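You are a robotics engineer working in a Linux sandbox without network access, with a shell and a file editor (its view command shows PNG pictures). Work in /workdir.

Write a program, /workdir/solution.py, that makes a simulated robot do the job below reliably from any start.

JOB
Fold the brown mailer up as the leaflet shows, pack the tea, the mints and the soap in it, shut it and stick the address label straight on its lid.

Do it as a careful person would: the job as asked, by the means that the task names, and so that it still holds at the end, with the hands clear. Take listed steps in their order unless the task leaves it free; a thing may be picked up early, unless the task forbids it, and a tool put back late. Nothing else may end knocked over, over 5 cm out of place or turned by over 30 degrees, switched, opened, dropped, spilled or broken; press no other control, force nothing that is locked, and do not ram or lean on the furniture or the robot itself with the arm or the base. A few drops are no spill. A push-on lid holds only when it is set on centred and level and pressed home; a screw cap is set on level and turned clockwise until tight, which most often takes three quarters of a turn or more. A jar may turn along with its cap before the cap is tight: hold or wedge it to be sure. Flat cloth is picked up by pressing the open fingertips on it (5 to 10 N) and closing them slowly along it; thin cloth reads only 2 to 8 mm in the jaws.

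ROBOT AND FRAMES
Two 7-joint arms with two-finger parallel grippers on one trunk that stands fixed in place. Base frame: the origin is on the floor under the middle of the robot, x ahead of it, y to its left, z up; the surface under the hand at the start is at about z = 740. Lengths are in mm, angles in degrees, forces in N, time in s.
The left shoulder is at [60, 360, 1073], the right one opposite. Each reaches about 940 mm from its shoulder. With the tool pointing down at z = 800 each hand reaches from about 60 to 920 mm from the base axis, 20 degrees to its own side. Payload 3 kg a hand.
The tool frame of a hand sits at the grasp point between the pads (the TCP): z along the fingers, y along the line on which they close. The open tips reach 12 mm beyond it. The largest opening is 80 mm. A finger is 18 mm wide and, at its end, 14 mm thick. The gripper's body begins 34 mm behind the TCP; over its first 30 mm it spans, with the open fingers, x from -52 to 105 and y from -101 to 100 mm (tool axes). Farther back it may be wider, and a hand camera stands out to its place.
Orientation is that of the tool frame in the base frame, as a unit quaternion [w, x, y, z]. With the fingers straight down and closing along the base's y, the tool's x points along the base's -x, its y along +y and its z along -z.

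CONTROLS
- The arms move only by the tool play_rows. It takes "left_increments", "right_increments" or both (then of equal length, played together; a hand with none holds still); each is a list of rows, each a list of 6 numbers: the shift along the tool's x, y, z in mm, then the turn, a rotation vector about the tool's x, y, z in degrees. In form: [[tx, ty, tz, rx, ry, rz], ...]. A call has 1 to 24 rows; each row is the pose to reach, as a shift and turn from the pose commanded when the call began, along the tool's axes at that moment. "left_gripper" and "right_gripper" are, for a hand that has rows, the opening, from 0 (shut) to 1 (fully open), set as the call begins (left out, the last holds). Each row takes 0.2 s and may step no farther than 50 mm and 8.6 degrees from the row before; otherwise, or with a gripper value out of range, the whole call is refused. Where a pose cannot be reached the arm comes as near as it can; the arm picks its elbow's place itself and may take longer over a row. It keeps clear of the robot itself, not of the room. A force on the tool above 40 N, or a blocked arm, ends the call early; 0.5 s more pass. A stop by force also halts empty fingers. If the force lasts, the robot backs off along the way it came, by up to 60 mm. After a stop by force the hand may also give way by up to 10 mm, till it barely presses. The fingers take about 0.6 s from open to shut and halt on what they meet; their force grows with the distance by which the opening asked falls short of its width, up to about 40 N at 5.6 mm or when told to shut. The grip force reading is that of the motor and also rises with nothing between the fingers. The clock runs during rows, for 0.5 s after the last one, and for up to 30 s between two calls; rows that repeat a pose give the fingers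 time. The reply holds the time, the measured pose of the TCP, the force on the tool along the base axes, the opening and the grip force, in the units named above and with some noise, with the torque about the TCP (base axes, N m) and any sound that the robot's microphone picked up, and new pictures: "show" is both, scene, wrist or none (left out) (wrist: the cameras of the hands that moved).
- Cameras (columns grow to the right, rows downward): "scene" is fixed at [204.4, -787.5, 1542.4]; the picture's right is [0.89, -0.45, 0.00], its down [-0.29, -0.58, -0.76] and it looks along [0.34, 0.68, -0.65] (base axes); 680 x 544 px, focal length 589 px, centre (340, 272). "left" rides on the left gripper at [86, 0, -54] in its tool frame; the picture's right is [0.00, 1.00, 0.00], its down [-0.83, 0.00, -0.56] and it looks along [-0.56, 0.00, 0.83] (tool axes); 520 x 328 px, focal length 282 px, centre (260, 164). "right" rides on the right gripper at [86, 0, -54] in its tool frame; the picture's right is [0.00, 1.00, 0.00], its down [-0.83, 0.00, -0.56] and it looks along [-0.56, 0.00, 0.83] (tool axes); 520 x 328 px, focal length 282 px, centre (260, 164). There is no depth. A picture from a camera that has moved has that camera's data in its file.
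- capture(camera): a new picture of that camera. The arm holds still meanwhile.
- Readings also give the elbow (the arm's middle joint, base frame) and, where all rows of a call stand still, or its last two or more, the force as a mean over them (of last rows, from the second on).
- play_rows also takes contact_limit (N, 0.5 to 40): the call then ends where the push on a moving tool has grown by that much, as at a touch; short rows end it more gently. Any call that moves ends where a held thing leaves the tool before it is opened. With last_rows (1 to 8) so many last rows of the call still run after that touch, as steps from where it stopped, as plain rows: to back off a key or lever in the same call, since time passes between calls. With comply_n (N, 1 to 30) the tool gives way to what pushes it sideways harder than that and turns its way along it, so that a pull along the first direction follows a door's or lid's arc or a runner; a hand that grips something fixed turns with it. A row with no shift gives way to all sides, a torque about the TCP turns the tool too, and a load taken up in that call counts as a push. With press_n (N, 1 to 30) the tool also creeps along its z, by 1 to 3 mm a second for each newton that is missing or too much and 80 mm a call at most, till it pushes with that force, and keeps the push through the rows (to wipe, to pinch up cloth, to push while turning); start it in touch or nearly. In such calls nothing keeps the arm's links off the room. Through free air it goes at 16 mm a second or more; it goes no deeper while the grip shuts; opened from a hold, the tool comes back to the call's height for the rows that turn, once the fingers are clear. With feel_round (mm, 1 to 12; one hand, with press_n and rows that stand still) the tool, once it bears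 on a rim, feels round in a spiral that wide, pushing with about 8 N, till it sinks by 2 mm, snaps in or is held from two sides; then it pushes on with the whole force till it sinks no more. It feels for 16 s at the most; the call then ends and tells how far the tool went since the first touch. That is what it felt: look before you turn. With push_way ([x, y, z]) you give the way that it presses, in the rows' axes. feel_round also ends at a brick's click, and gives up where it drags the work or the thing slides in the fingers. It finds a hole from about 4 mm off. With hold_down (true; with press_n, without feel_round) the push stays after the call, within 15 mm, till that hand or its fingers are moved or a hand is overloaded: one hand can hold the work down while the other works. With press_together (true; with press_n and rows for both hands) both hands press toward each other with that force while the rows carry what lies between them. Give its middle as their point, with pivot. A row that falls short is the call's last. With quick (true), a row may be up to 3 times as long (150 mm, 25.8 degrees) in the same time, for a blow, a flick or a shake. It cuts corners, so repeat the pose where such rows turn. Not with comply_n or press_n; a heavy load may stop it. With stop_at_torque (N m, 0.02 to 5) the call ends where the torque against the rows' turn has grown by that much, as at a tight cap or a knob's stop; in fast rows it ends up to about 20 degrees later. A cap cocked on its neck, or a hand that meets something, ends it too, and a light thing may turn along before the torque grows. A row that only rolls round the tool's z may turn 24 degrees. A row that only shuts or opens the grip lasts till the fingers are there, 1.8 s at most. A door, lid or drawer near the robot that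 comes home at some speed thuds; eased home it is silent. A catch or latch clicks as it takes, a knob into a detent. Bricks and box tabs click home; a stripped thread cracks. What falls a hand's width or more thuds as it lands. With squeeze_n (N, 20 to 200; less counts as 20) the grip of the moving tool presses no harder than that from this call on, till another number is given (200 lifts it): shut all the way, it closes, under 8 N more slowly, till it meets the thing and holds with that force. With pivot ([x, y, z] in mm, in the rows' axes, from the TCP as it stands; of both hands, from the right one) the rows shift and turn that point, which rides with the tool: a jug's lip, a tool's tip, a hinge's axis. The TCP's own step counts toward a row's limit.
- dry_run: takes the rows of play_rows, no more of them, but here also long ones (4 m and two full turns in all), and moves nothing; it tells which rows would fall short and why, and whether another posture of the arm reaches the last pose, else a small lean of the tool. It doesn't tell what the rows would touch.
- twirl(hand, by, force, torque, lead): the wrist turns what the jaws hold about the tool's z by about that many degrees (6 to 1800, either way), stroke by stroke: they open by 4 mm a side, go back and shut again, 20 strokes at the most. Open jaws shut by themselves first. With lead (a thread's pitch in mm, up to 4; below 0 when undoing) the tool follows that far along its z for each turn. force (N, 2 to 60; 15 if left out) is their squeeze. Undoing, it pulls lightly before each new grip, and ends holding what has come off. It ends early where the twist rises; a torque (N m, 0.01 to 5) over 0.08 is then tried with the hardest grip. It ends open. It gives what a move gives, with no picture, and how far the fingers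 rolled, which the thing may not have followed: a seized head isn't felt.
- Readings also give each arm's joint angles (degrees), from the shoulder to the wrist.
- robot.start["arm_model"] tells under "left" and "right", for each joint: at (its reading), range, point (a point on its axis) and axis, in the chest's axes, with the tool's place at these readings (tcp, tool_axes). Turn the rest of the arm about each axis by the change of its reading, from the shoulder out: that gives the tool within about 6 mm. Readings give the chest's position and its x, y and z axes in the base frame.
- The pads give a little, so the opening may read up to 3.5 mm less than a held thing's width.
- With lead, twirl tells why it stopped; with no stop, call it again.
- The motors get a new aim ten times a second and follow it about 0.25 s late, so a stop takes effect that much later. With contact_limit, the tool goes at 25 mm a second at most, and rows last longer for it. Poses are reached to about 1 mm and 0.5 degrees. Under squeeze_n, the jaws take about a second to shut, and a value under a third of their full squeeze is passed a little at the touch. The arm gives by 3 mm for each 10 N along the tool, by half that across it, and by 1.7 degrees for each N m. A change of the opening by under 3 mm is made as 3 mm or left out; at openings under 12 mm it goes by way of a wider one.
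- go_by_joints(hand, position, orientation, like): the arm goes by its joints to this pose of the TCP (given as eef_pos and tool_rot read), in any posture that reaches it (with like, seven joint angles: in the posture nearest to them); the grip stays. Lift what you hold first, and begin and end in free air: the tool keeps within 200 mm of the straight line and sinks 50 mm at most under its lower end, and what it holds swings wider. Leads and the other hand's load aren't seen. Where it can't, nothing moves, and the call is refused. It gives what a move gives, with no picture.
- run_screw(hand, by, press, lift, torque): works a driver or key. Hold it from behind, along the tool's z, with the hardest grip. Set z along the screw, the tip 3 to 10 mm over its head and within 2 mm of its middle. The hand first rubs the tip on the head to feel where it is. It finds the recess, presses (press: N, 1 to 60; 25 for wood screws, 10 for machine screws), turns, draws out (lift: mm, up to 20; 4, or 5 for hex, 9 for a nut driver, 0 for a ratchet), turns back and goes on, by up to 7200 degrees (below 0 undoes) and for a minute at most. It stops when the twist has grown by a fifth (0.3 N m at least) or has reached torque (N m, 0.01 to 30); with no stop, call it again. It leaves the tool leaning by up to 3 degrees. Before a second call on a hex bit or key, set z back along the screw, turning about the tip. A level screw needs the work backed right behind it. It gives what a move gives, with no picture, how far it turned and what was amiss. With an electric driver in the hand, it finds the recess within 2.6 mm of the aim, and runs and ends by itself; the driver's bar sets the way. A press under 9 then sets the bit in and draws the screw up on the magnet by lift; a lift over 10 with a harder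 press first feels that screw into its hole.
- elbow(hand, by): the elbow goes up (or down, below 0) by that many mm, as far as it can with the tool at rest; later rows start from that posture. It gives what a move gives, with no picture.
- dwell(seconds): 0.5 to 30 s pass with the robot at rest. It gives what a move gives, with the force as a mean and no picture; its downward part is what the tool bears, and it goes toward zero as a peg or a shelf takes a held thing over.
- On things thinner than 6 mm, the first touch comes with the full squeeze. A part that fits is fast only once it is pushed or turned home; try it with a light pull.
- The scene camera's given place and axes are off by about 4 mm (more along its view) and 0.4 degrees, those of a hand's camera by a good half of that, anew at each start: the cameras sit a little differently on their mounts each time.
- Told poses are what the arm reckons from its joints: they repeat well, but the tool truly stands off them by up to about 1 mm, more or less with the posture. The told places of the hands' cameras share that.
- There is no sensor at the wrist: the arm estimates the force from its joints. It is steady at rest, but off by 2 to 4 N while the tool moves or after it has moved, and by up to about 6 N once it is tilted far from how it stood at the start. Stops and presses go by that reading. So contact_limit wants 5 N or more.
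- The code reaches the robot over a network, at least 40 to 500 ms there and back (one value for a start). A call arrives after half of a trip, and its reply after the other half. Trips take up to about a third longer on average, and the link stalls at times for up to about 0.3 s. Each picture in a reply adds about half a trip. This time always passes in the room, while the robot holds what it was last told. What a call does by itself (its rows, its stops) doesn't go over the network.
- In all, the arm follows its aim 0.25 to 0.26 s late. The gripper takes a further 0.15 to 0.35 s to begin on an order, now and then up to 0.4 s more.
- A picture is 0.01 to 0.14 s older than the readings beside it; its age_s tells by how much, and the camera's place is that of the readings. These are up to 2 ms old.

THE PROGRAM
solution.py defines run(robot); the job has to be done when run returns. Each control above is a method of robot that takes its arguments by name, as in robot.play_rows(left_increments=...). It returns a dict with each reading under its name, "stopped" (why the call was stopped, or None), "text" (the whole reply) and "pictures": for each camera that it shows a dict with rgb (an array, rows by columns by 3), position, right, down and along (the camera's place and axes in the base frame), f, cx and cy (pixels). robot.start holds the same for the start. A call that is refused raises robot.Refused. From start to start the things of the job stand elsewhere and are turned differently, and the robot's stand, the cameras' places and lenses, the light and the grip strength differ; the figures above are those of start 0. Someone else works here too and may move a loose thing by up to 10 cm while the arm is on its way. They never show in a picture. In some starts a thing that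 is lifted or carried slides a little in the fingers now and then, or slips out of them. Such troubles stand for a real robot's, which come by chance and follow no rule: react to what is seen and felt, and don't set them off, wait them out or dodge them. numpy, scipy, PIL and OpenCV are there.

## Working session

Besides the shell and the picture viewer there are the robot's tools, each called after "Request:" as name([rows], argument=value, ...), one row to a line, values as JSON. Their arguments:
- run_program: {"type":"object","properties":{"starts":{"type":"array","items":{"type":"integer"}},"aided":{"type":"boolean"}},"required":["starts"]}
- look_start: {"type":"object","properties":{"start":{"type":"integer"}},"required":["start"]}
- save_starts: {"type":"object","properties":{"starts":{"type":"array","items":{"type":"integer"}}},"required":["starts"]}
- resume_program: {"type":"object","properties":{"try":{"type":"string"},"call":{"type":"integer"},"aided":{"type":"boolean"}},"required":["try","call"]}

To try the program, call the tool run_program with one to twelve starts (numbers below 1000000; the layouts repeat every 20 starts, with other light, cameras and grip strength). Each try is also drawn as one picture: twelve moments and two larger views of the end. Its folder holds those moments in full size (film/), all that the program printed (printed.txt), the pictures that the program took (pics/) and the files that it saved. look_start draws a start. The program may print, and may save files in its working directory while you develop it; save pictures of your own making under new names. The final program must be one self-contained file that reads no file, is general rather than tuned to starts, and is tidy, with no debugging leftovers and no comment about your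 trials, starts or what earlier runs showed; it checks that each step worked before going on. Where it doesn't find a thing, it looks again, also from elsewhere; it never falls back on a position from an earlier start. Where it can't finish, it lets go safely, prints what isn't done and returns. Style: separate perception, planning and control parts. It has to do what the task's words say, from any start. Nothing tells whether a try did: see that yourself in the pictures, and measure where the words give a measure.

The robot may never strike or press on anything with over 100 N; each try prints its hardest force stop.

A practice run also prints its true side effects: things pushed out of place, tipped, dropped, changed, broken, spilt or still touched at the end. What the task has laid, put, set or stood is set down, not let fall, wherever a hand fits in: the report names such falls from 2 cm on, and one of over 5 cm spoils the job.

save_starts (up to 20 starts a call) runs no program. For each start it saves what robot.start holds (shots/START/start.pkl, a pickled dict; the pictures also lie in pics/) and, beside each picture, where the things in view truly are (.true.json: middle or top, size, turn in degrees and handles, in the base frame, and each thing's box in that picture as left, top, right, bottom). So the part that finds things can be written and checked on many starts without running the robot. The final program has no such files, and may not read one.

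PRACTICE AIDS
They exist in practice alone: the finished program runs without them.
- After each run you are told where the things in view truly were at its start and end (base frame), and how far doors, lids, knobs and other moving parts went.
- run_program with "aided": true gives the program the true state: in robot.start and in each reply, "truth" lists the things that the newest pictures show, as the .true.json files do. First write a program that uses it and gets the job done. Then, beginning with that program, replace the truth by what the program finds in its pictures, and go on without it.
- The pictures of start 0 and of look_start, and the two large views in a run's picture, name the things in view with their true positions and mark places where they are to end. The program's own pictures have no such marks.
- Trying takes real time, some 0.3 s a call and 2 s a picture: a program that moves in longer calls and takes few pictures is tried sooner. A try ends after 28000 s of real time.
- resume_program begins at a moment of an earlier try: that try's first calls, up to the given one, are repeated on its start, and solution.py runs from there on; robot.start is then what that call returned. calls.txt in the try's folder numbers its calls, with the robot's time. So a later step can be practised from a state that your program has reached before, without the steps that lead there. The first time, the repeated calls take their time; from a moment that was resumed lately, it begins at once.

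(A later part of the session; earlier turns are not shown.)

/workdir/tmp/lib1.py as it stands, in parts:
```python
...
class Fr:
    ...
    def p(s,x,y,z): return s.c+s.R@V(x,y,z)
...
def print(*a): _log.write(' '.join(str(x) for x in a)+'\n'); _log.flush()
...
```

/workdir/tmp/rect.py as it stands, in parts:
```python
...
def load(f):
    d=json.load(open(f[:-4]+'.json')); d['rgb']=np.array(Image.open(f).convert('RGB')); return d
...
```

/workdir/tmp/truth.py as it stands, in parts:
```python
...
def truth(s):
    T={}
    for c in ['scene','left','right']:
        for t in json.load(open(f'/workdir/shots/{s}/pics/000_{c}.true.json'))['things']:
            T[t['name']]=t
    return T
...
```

View /workdir/tmp/a.png

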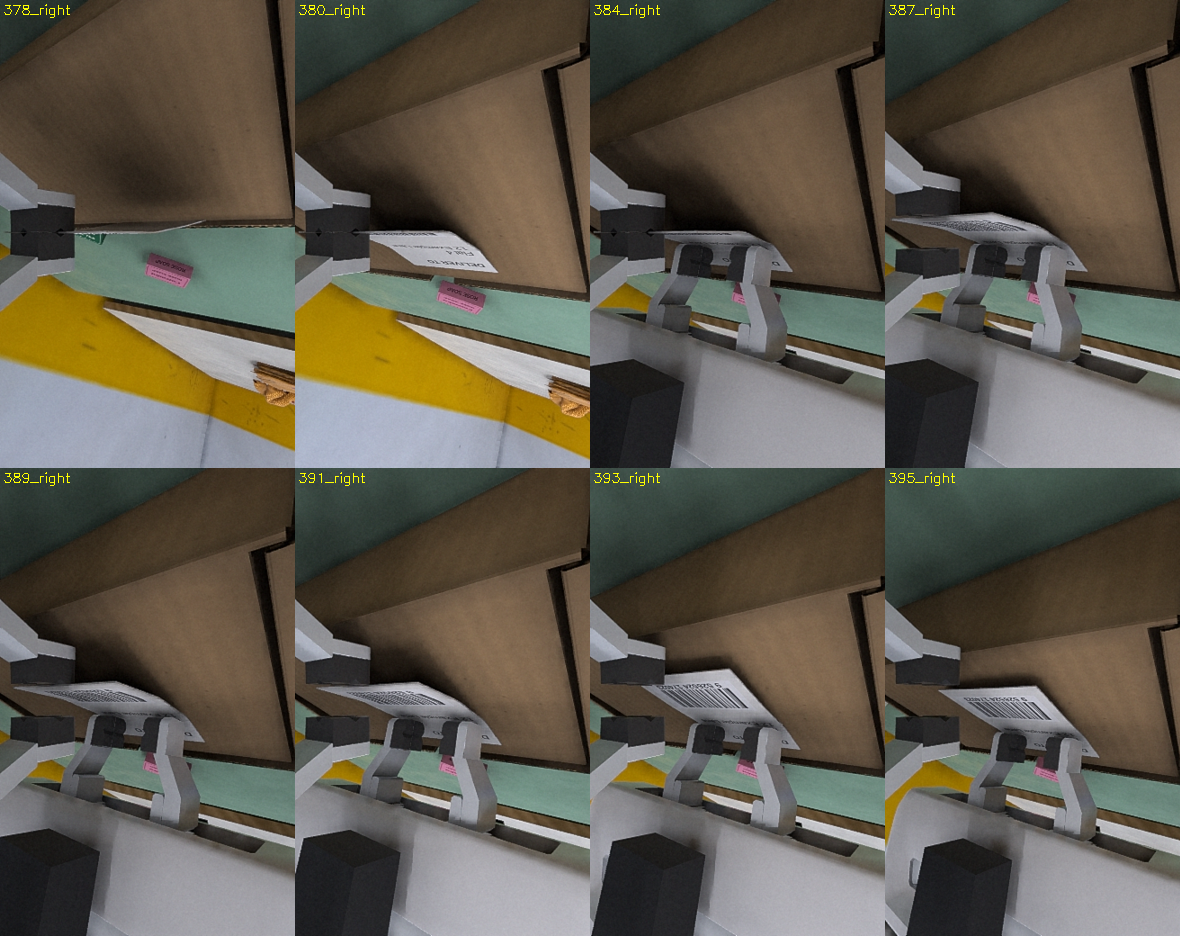

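```bash
cd /workdir
cat tmp/lay.py; cat tmp/truth.py; sed -n '/^def run/,$p' runs/050*/solution.py; sed -n '/^def run/,$p' runs/051*/solution.py;  sed -n '/^def run/,$p' runs/055*/solution.py; ./lg 051 | head -20
```

```text
import sys; sys.path+=['/workdir/dev','/workdir/tmp']
from geo import *; from truth import truth
from rect import load,rect
ims=[]
for s in range(20):
    T=truth(s); S=0.3
    pic=load(f'shots/{s}/pics/000_scene.png')
    im=rect(pic,(0,0),-90,(-650,650),(50,1050),740,S).copy()
    uv=lambda p:(int((650-p[1])*S),int((1050-p[0])*S))
    m=T['brown mailer']
    for c,p,R in blank(m['centre'],m['yaw'],{}):
        P=(c.v@R.T+p)[::2]; cv2.polylines(im,[np.array([uv(q) for q in P])],True,(255,255,0),1)
    for n,t in T.items():
        if n.startswith('brown') or 'goal' in n: continue
        a=np.radians(t['yaw']); R=np.array([[np.cos(a),-np.sin(a)],[np.sin(a),np.cos(a)]])
        P=np.array([[1,1],[1,-1],[-1,-1],[-1,1]])*np.array(t['size'][:2])/2@R.T+t['centre'][:2]
        cv2.polylines(im,[np.array([uv(q) for q in P])],True,(255,0,0),1)
    for x in range(200,1000,200):
        for y in range(-600,601,200): cv2.circle(im,uv((x,y)),1,(0,0,255),-1)
    cv2.putText(im,str(s),(3,16),0,0.6,(255,0,255),2); ims.append(im)
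cv2.imwrite('tmp/a.png',np.vstack([np.hstack(ims[i:i+4]) for i in range(0,20,4)])[...,::-1])
print(list(T))
import json,pickle,numpy as np
def truth(s):
    T={}
    for c in ['scene','left','right']:
        for t in json.load(open(f'/workdir/shots/{s}/pics/000_{c}.true.json'))['things']:
            T[t['name']]=t
    return T
if __name__=='__main__':
  names=set()
  for s in range(20):
    T=truth(s); names|=set(T)
    st=pickle.load(open(f'/workdir/shots/{s}/start.pkl','rb'))
    m=T['brown mailer']
    fw=T.get('brown mailer front wall')
    ang=None
    if fw: d=np.array(fw['centre'])-m['centre']; ang=round(np.degrees(np.arctan2(d[1],d[0])))
    print(s,'M',m['centre'],m['size'],m['yaw'],'frontdir',ang,'chest',st['chest position'],np.round(st['pictures']['scene']['position']))
    print('     ',*[(n[:5],T[n]['centre'],T[n]['size'],T[n]['yaw']) for n in ['tea','mints','soap','address label'] if n in T])
  print(names)
def run(robot):
    b=Bot(robot); f=frame(460.7,-40.4,-95.3)
    opF(b,f,1,99.9,57.6,-92,-90,'right front ear',(-52,-5))
    opF(b,f,-1,99.9,57.6,-92,-90,'left front ear',(52,-5))
    g=frame(430-61.5,0,-90); w='left'; h='right'; up=lambda P,z:(P[0]+V(0,0,z),P[1])
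    T=[(0,0,0,0),(25,25,0,-5),(50,50,0,-10),(80,75,5,-12),(96,80,16,-12),(140,85,55,30),(176,88,88,65)]; lift=[earpin(g,-1,*t[1:]) for t in T]
    p,R=earpin(f,-1,0,0,0); RH=g.o(-90,45); H=touch(g,'bw',{},(0,98),RH,80,side=1)
    q=ready(b,{w:[(p+V(0,0,150),R),(p,R)]+lift[:5],h:[up(H,110),H]})
    goj(b,w,p+V(0,0,150),R,q[w]); b.play({w:[(p+V(0,0,40),R),(p,R)]},grip={w:30},step=20); b.grip(w,0,n=5,verbose=True)
    b.play({w:[lift[0]]},step=12,astep=3,verbose=True); b.look(tag='dragged')
    goj(b,h,*up(H,110),q[h]); holdon(b,h,H,22); print('holder',stat(b,g,h))
    for A in (range(1,16,2),range(18,51,4),range(54,97,3)):
        b.play({w:[earpin(g,-1,*tab(T,t)) for t in A]}); print(b.n,tab(T,A[-1]),earang(g,b.meas(w)),stat(b,g,w),stat(b,g,h)); b.look()
    b.play({h:[(b.cmd[h][0]+V(10,0,15),RH),(b.cmd[h][0]+V(70,-60,90),RH)]},step=15); print(b.n,earang(g,b.meas(w)),stat(b,g,w)); home(b,h); b.look()
    for A in (range(100,141,4),range(144,177,4)):
        b.play({w:[earpin(g,-1,*tab(T,t),off=(0,-4)) for t in A]}); print(b.n,tab(T,A[-1]),earang(g,b.meas(w)),stat(b,g,w)); b.look()
def run(robot):
    b=Bot(robot); g=frame(435.5-61.5,0,-90); w='left'; h='right'
    P=earpin(g,-1,88,88,65,off=(0,-4.5),u=38.7,v=52.1); b.play({w:[P]},step=2); b.look(tag='C')
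    H=roofpose(g,h); start,sw,ro,pu=sidepath(g,-1)
    q=ready(b,{h:[up(H,90),H],w:[up(start,90),start]+sw+ro+pu})
    goj(b,h,*up(H,90),q[h]); b.play({h:[up(H,20),up(H,5)]},grip={h:36}); b.play({h:[up(H,-4)]},step=1.5); print(stat(b,g,h),stat(b,g,w)); b.look()
    b.grip(w,24); b.play({h:[b.cmd[h]]*8},press_n=24,hold_down=True,push_way=[float(v) for v in H[1].T@V(0,0,-1)]); print('holder',g.R.T@(b.meas(h)[0]-H[0]),stat(b,g,h)); b.sync(h)
    b.play({w:[back(b.cmd[w],60),(b.cmd[w][0]+V(60,70,110),b.cmd[w][1])]},step=30); b.look(tag='held')
    side(b,g,-1,q)
def run(robot):
    b=Bot(robot); g=frame(435.5-61.5,2,-89.4); w='left'; h='right'
    b.grip(w,0); b.play({w:[strad(g,-1,11,9)]},grip={w:0},astep=2,step=3); b.grip(w,30); b.play({w:[back(b.cmd[w],70),up(back(b.cmd[w],90),60)]},step=20); b.look(w)
    home(b,w); home(b,h); b.look(tag='left done'); w,h=h,w
    H=ridge(g,-40); start,sw,ro,pu=sidepath(g,1)
    q=ready(b,{h:[up(H,90),H],w:[up(start,90),start]+sw+ro+pu})
    ridgeon(b,g,h,-40,q[h]); b.look(tag='held'); side(b,g,1,q); b.rel(w,V(20,0,70)); wing(b,g,1)
    home(b,w); home(b,h); b.look(tag='right done'); w,h=h,w
    H=ridge(g,40); p1,out,p2,p3=wingpath(g,-1)
    q=ready(b,{h:[up(H,90),H],w:[up(p1[0],170)]+p1+p2})
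    ridgeon(b,g,h,40,q[h]); wing(b,g,-1,q); home(b,w); home(b,h); b.look(tag='wings done')
  LOOK 135 C ([433.0, 0.0, 803.0], -90.0, 87) {'bw': 87.5, 'fw': 86.1, 'lid': 0.2, }
   merit 9.6 {'right': [26.0, 4.0, 17.0, 130.0, -6.0, 43.0, -43.0], 'left': [7.0, -19.0, 12.0, 161.0, 6.0, 38.0, 13.0]}
err [0.2, 0.8, 4.1] F [3.1, 0.4, 6.9] err [0.7, 0.6, 3.3] F [1.1, -0.4, 10.6]
  LOOK 139  ([434.0, 0.0, 803.0], -90.0, 88) {'bw': 88.2, 'fw': 87.7, 'lid': 0.2, }
holder [ 0.2         2.81285445 -0.74024577] err [0.2, 2.8, 3.3] F [7.3, -0.6, 24.4]
  LOOK 143 held ([435.0, 0.0, 803.0], -90.0, 89) {'bw': 89.0, 'fw': 88.2, }
146 err [0.2, 0.5, 0.2] F [-0.8, 0.6, -0.7] | err [-0.2, 0.5, 0.0] F [7.3, 0.8, 24.6]
  LOOK 147  ([435.0, 0.0, 803.0], -90.0, 89) {'bw': 89.4, 'fw': 87.8, }
148 err [-0.4, 0.8, -0.2] F [-0.0, -0.1, 1.9] | err [-0.2, -0.2, 0.0] F [6.8, -1.3, 25.9]
  LOOK 149  ([435.0, 0.0, 803.0], -90.0, 89) {'bw': 89.0, 'fw': 88.1, }
150 err [-0.8, 0.6, -0.2] F [-1.2, -1.7, 1.9] | err [-0.2, -0.1, -0.1] F [5.8, -0.6, 24.8]
  LOOK 151  ([435.0, 0.0, 803.0], -90.0, 89) {'bw': 89.0, 'fw': 88.1, 'lid': 0.2, }
152 err [0.1, 1.0, -0.1] F [0.8, 0.7, 2.7] | err [-0.5, -0.7, 0.1] F [6.4, -2.0, 23.7]
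  LOOK 153  ([435.0, 0.0, 803.0], -90.0, 89) {'bw': 88.8, 'fw': 88.3, 'lid': 0.2, }
154 err [0.0, 1.9, 0.2] F [0.8, 2.6, 3.6] | err [-0.5, -0.8, 0.1] F [6.4, -2.2, 23.5]
  LOOK 155  ([435.0, 0.0, 803.0], -90.0, 89) {'bw': 88.7, 'fw': 88.4, 'lid': 0.2, }
157 34 32.9 3.2 err [-0.7, 0.7, 0.2] F [-0.3, -0.3, 3.1] | err [-0.5, -0.5, 0.0] F [6.2, -1.4, 23.3]
  LOOK 158  ([435.0, 0.0, 803.0], -90.0, 89) {'bw': 88.8, 'fw': 88.4, 'lid': 0.2, }
   TXT ['stopped in row 3 (left hand): the held thing left the tool; the commanded pose is now the measured one']
   #160 left p=[486.2  94.4 807. ] err=[0.6 0.7 0. ] rerr=[0.2 0.  0.3] F=[-2.6, -0.7, 2.1] w=22.6 g=3.5
```

```bash
cd /workdir && python tmp/lay.py >/dev/null; python - <<'E'
import sys; sys.path+=['tmp']
from truth import *
for s in range(20):
    T=truth(s); st=pickle.load(open(f'shots/{s}/start.pkl','rb'))
    g=lambda n:(*[int(v) for v in T[n]['centre'][:2]],int(T[n]['yaw'])) if n in T else None
    print(s,'M',g('brown mailer'),'lab',g('address label'),'leaf',g('leaflet'),'cam',np.round(st['pictures']['scene']['position']).astype(int).tolist(),round(st['pictures']['scene']['f']),'z',T['brown mailer']['centre'][2],g('tea'),g('mints'),g('soap'))
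E
```

```text
0 M (570, -114, 62) lab (738, -449, -69) leaf None cam [204, -788, 1542] 589 z 741.0 (550, 219, -29) (763, 155, 26) (437, 246, -169)
1 M (504, -2, -73) lab (648, -230, -85) leaf None cam [260, -83, 1725] 613 z 741.0 (626, 408, 169) (659, 310, 65) (435, 302, -126)
2 M (358, -54, -98) lab (428, -394, -99) leaf (787, -12, -89) cam [132, 644, 1541] 706 z 741.0 (476, 350, 134) (364, 424, -14) (320, 245, -113)
3 M (328, 75, -96) lab (615, -275, -91) leaf None cam [232, -948, 1653] 747 z 741.0 (454, 366, 59) (534, 253, -172) (303, 391, 126)
4 M (549, -10, -137) lab (464, -291, -110) leaf (954, -15, -91) cam [331, 174, 1802] 545 z 741.0 (660, 342, -41) (424, 374, 11) (526, 270, -29)
5 M (470, -62, 27) lab (556, -341, -93) leaf (824, -23, -93) cam [250, -616, 1580] 747 z 741.0 (479, 287, 126) (306, 231, 35) (368, 364, -58)
6 M (440, 175, -117) lab (603, -135, -84) leaf (887, 62, -96) cam [390, 355, 1789] 648 z 741.0 (715, 427, -110) (533, 468, 145) (406, 450, 148)
7 M (577, -140, -2) lab (530, -432, -109) leaf None cam [48, -1009, 1644] 747 z 741.0 (679, 250, 70) (443, 245, -30) (630, 344, -92)
8 M (438, 134, -173) lab None leaf (840, 119, -90) cam [138, 1128, 1612] 739 z 741.0 (473, 412, -166) (323, 460, -17) (373, 314, -35)
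9 M (424, -83, -100) lab (539, -387, -125) leaf None cam [464, -816, 1351] 594 z 741.0 (649, 225, 138) (349, 289, -126) (568, 356, -34)
10 M (345, 65, -68) lab (453, -325, -69) leaf (790, 157, -100) cam [124, 892, 1891] 747 z 741.0 (357, 426, 84) (606, 312, -145) (491, 452, 38)
11 M (407, 16, -90) lab (492, -289, -120) leaf None cam [21, 1395, 1831] 747 z 741.0 (563, 431, -11) (336, 398, 92) (454, 432, 101)
12 M (325, -59, -81) lab (503, -346, -124) leaf (832, 61, -78) cam [104, 682, 1412] 574 z 741.0 (580, 210, -77) (387, 187, 115) (434, 363, 31)
13 M (463, -119, -90) lab (533, -353, -101) leaf (872, -90, -92) cam [330, -139, 1783] 550 z 741.0 (382, 261, 133) (550, 344, 37) (492, 215, -41)
14 M (410, -25, -49) lab (574, -381, -80) leaf (856, -84, -89) cam [220, -815, 1382] 654 z 741.0 (355, 259, 60) (601, 302, 69) (342, 359, -35)
15 M (521, 103, -137) lab (482, -384, -110) leaf None cam [276, -646, 1549] 654 z 741.0 (514, 340, -171) (410, 459, 76) (419, 317, -8)
16 M (500, -135, -76) lab (687, -439, -110) leaf None cam [129, -722, 1501] 612 z 741.0 (522, 210, 21) (629, 216, 72) (462, 319, 81)
17 M (558, 52, -154) lab (467, -412, -104) leaf None cam [102, -651, 1498] 747 z 741.0 (604, 303, -15) (441, 345, 57) (467, 258, -15)
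18 M (569, 179, -163) lab (652, -265, -81) leaf None cam [61, -1255, 1725] 747 z 741.0 (631, 428, -28) (520, 531, -14) (524, 423, -47)
19 M (535, -46, -116) lab (499, -409, -92) leaf None cam [-707, 1332, 2137] 747 z 741.0 (669, 298, -90) (578, 339, -113) (476, 239, 70)
```

View /workdir/tmp/a.png

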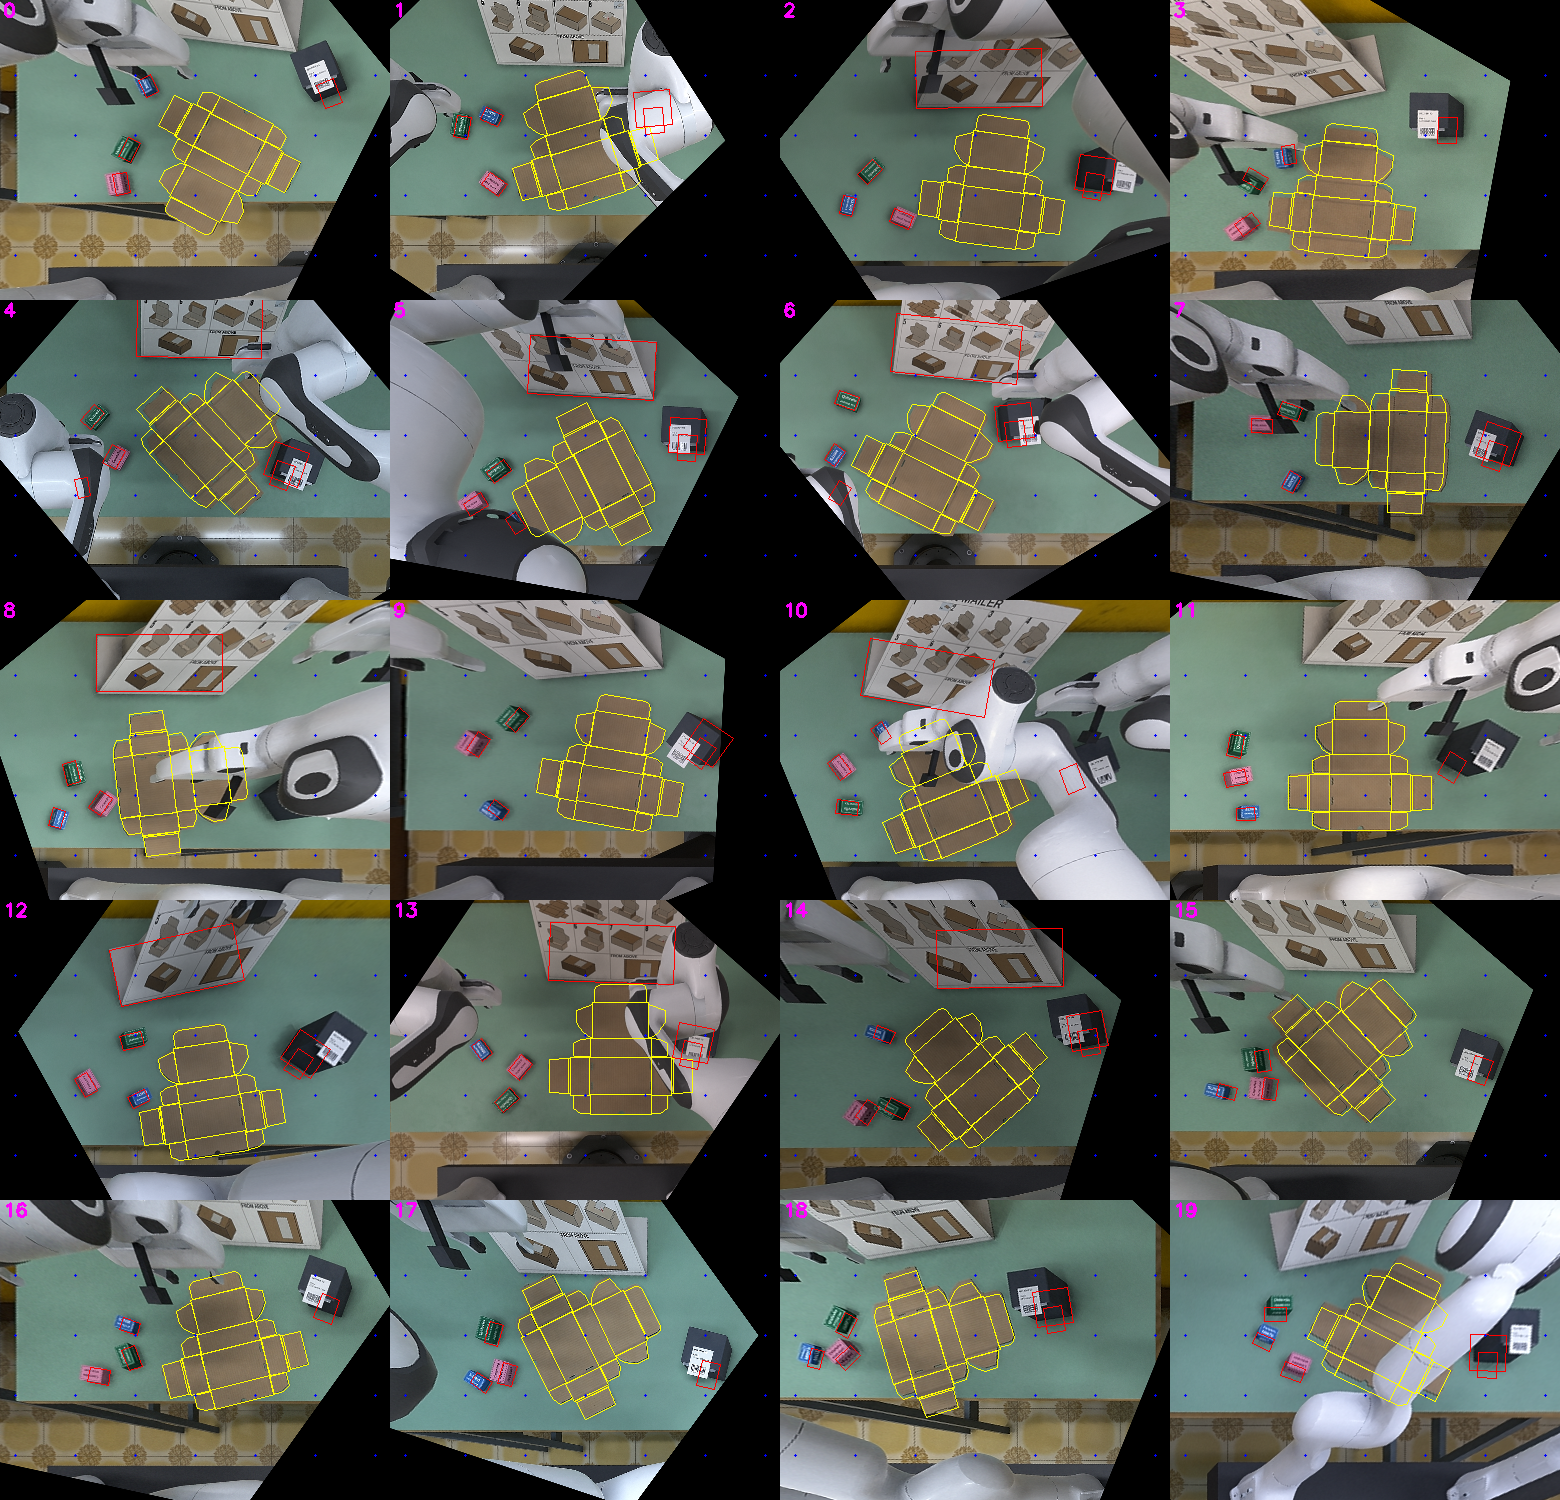

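```bash
cd /workdir
cat > tmp/col.py <<'E'
import sys,pickle,numpy as np,cv2; sys.path+=['/workdir/tmp']
from truth import truth
def proj(p,P):
    d=np.asarray(P,float)-p['position']; z=d@p['along']; return np.stack([p['cx']+p['f']*(d@p['right'])/z,p['cy']+p['f']*(d@p['down'])/z],-1)
def col(p,t,box,z):
    a=np.radians(t['yaw']); R=np.array([[np.cos(a),-np.sin(a)],[np.sin(a),np.cos(a)]])
    g=np.stack(np.meshgrid(np.linspace(*box[:2],9),np.linspace(*box[2:],9)),-1).reshape(-1,2)@R.T+t['centre'][:2]
    uv=proj(p,np.c_[g,np.full(len(g),z)]).round().astype(int); H,W=p['rgb'].shape[:2]
    if not((uv>=0)&(uv<[W,H])).all(): return None
    return np.median(p['rgb'][uv[:,1],uv[:,0]],0)
for s in range(0,20):
    T=truth(s); st=pickle.load(open(f'/workdir/shots/{s}/start.pkl','rb')); p=st['pictures']['scene']; p={k:np.array(v) for k,v in p.items()}
    o=[]
    for n,key,box,z in(('card','brown mailer',(-80,80,-50,50),743),('tab','brown mailer',(170,230,75,120),740),('tea','tea',(-30,30,-20,20),761),('min','mints',(-26,26,-18,18),758),('soap','soap',(-30,30,-20,20),761),('lab','address label',(-25,25,0,35),815),('feed','address label',(-45,45,55,90),815)):
        c=col(p,T[key],box,z) if key in T else None
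        o.append(n+(' -' if c is None else ' %3d %+.2f %+.2f'%(c[1],np.log(c[0]/c[1]),np.log(c[2]/c[1]))))
    print(s,' | '.join(o))
print(st.keys(), {k:(v if k!='rgb' else v.shape) for k,v in st['pictures']['left'].items()})
E
python tmp/col.py; ls -la --time-style=full-iso runs/05[5-9]*/calls.txt runs/06*/calls.txt | cut -c30-; head -5 runs/059*/calls.txt
```

```text
0 card 117 +0.16 -0.24 | tab 124 -0.27 -0.11 | tea 116 -0.59 -0.18 | min  88 -0.59 +0.51 | soap 136 +0.41 +0.21 | lab 230 -0.01 +0.02 | feed  66 -0.08 +0.13
1 card 108 +0.15 -0.22 | tab 222 -0.02 +0.05 | tea  91 -0.93 -0.26 | min  80 -0.77 +0.52 | soap 122 +0.45 +0.24 | lab 225 -0.02 +0.05 | feed 174 -0.02 +0.04
2 card  86 +0.18 -0.23 | tab 108 -0.22 -0.11 | tea  80 -0.64 -0.25 | min  85 -0.53 +0.53 | soap 102 +0.50 +0.23 | lab 196 +0.01 +0.03 | feed 105 +0.01 -0.04
3 card 112 +0.21 -0.26 | tab 145 -0.20 -0.15 | tea  52 -0.40 -0.29 | min  98 -0.31 +0.39 | soap 127 +0.33 +0.02 | lab 223 +0.03 -0.01 | feed  68 -0.01 +0.08
4 card  88 +0.10 -0.17 | tab 108 -0.26 -0.07 | tea  94 -0.37 -0.09 | min 192 -0.08 +0.09 | soap  86 +0.28 +0.17 | lab 202 -0.07 +0.07 | feed  60 -0.14 +0.18
5 card 101 +0.15 -0.18 | tab 115 -0.27 -0.07 | tea  92 -0.72 -0.17 | min  45 -0.05 +0.09 | soap 122 +0.44 +0.28 | lab 200 -0.02 +0.07 | feed  56 -0.09 +0.18
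6 card 106 +0.18 -0.21 | tab 126 -0.21 -0.10 | tea  93 -0.44 -0.19 | min  91 -0.37 +0.51 | soap  72 +0.00 +0.07 | lab 211 +0.01 +0.04 | feed  65 -0.06 +0.13
7 card  82 +0.18 -0.22 | tab 111 -0.26 -0.10 | tea  81 -0.59 -0.17 | min 110 -0.26 +0.09 | soap 100 +0.29 +0.06 | lab 177 +0.01 +0.04 | feed  52 -0.08 +0.14
8 card 104 +0.16 -0.23 | tab 138 -0.25 -0.10 | tea 104 -0.67 -0.24 | min 124 -0.41 +0.44 | soap 128 +0.43 +0.22 | lab - | feed -
9 card  98 +0.19 -0.20 | tab 127 -0.21 -0.08 | tea  95 -0.56 -0.17 | min 116 -0.32 +0.31 | soap 111 +0.45 +0.22 | lab 209 +0.02 +0.05 | feed  61 -0.05 +0.15
10 card  94 +0.17 -0.20 | tab 211 -0.01 +0.06 | tea  90 -0.89 -0.25 | min 172 -0.01 +0.05 | soap 119 +0.46 +0.26 | lab 164 -0.01 +0.04 | feed  41 -0.08 +0.18
11 card 118 +0.19 -0.25 | tab 123 -0.22 -0.12 | tea 104 -0.79 -0.30 | min 108 -0.54 +0.49 | soap 143 +0.47 +0.20 | lab 195 +0.02 +0.02 | feed  58 -0.05 +0.10
12 card  90 +0.13 -0.16 | tab 123 -0.29 -0.04 | tea  82 -0.94 -0.20 | min  81 -0.48 +0.58 | soap 114 +0.45 +0.31 | lab 208 -0.04 +0.09 | feed  60 -0.12 +0.20
13 card  84 +0.23 -0.26 | tab  93 +0.02 +0.04 | tea  93 -0.44 -0.19 | min  95 -0.36 +0.45 | soap 104 +0.51 +0.22 | lab 169 +0.05 +0.00 | feed 123 +0.06 -0.01
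14 card  74 +0.16 -0.23 | tab  88 -0.27 -0.11 | tea  63 -0.89 -0.25 | min  61 -0.40 +0.53 | soap  89 +0.42 +0.23 | lab 140 -0.01 +0.04 | feed  35 -0.09 +0.16
15 card  86 +0.16 -0.25 | tab 123 -0.24 -0.13 | tea  70 -0.75 -0.24 | min  92 -0.65 +0.50 | soap  67 +0.57 +0.27 | lab 188 -0.01 +0.01 | feed  55 -0.08 +0.10
16 card 111 +0.13 -0.21 | tab 139 -0.28 -0.10 | tea 104 -0.67 -0.20 | min 113 -0.42 +0.40 | soap 129 +0.42 +0.23 | lab 227 -0.03 +0.04 | feed  65 -0.11 +0.14
17 card 116 +0.09 -0.16 | tab 147 -0.31 -0.03 | tea  82 -1.19 -0.20 | min 112 -0.71 +0.55 | soap 131 +0.37 +0.28 | lab 241 -0.06 +0.04 | feed  72 -0.17 +0.20
18 card 117 +0.12 -0.21 | tab 125 -0.26 -0.07 | tea 135 -0.56 -0.15 | min 152 -0.38 +0.23 | soap 129 +0.29 +0.19 | lab 186 -0.04 +0.05 | feed  49 -0.13 +0.17
19 card 113 +0.12 -0.11 | tab 194 -0.03 +0.13 | tea  90 -0.81 -0.11 | min 111 -0.43 +0.42 | soap 108 +0.39 +0.31 | lab 221 -0.04 +0.09 | feed  73 -0.12 +0.23
dict_keys(['stopped', 'text', 'time', 'left_eef_pos', 'left_tool_rot', 'left_wrist_force', 'left_torque', 'left_grip_width', 'left_grip_force', 'left_joint angles', 'left_elbow', 'right_eef_pos', 'right_tool_rot', 'right_wrist_force', 'right_torque', 'right_grip_width', 'right_grip_force', 'right_joint angles', 'right_elbow', 'chest position', 'chest axes', 'pictures', 'arm_model']) {'position': array([ 549.9,  265.1, 1126.9]), 'right': array([-7.e-04,  1.e+00, -5.e-04]), 'down': array([0.8273, 0.0009, 0.5618]), 'along': array([ 0.5618, -0.    , -0.8273]), 'f': 282.2, 'cx': 260.0, 'cy': 164.0, 'age_s': 0.022, 'rgb': (328, 520, 3)}
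 1970-01-01 00:00:00.000000000 +0000 runs/055_start9/calls.txt
 1970-01-01 00:00:00.000000000 +0000 runs/056_start9/calls.txt
 1970-01-01 00:00:00.000000000 +0000 runs/057_start9/calls.txt
 1970-01-01 00:00:00.000000000 +0000 runs/058_start9/calls.txt
 1970-01-01 00:00:00.000000000 +0000 runs/059_start9/calls.txt
 1970-01-01 00:00:00.000000000 +0000 runs/060_start9/calls.txt
 1970-01-01 00:00:00.000000000 +0000 runs/061_start9/calls.txt
 1970-01-01 00:00:00.000000000 +0000 runs/062_start9/calls.txt
1 0.1 s capture
2 1.0 s play_rows
3 2.5 s go_by_joints
4 5.1 s play_rows
5 7.1 s play_rows
```

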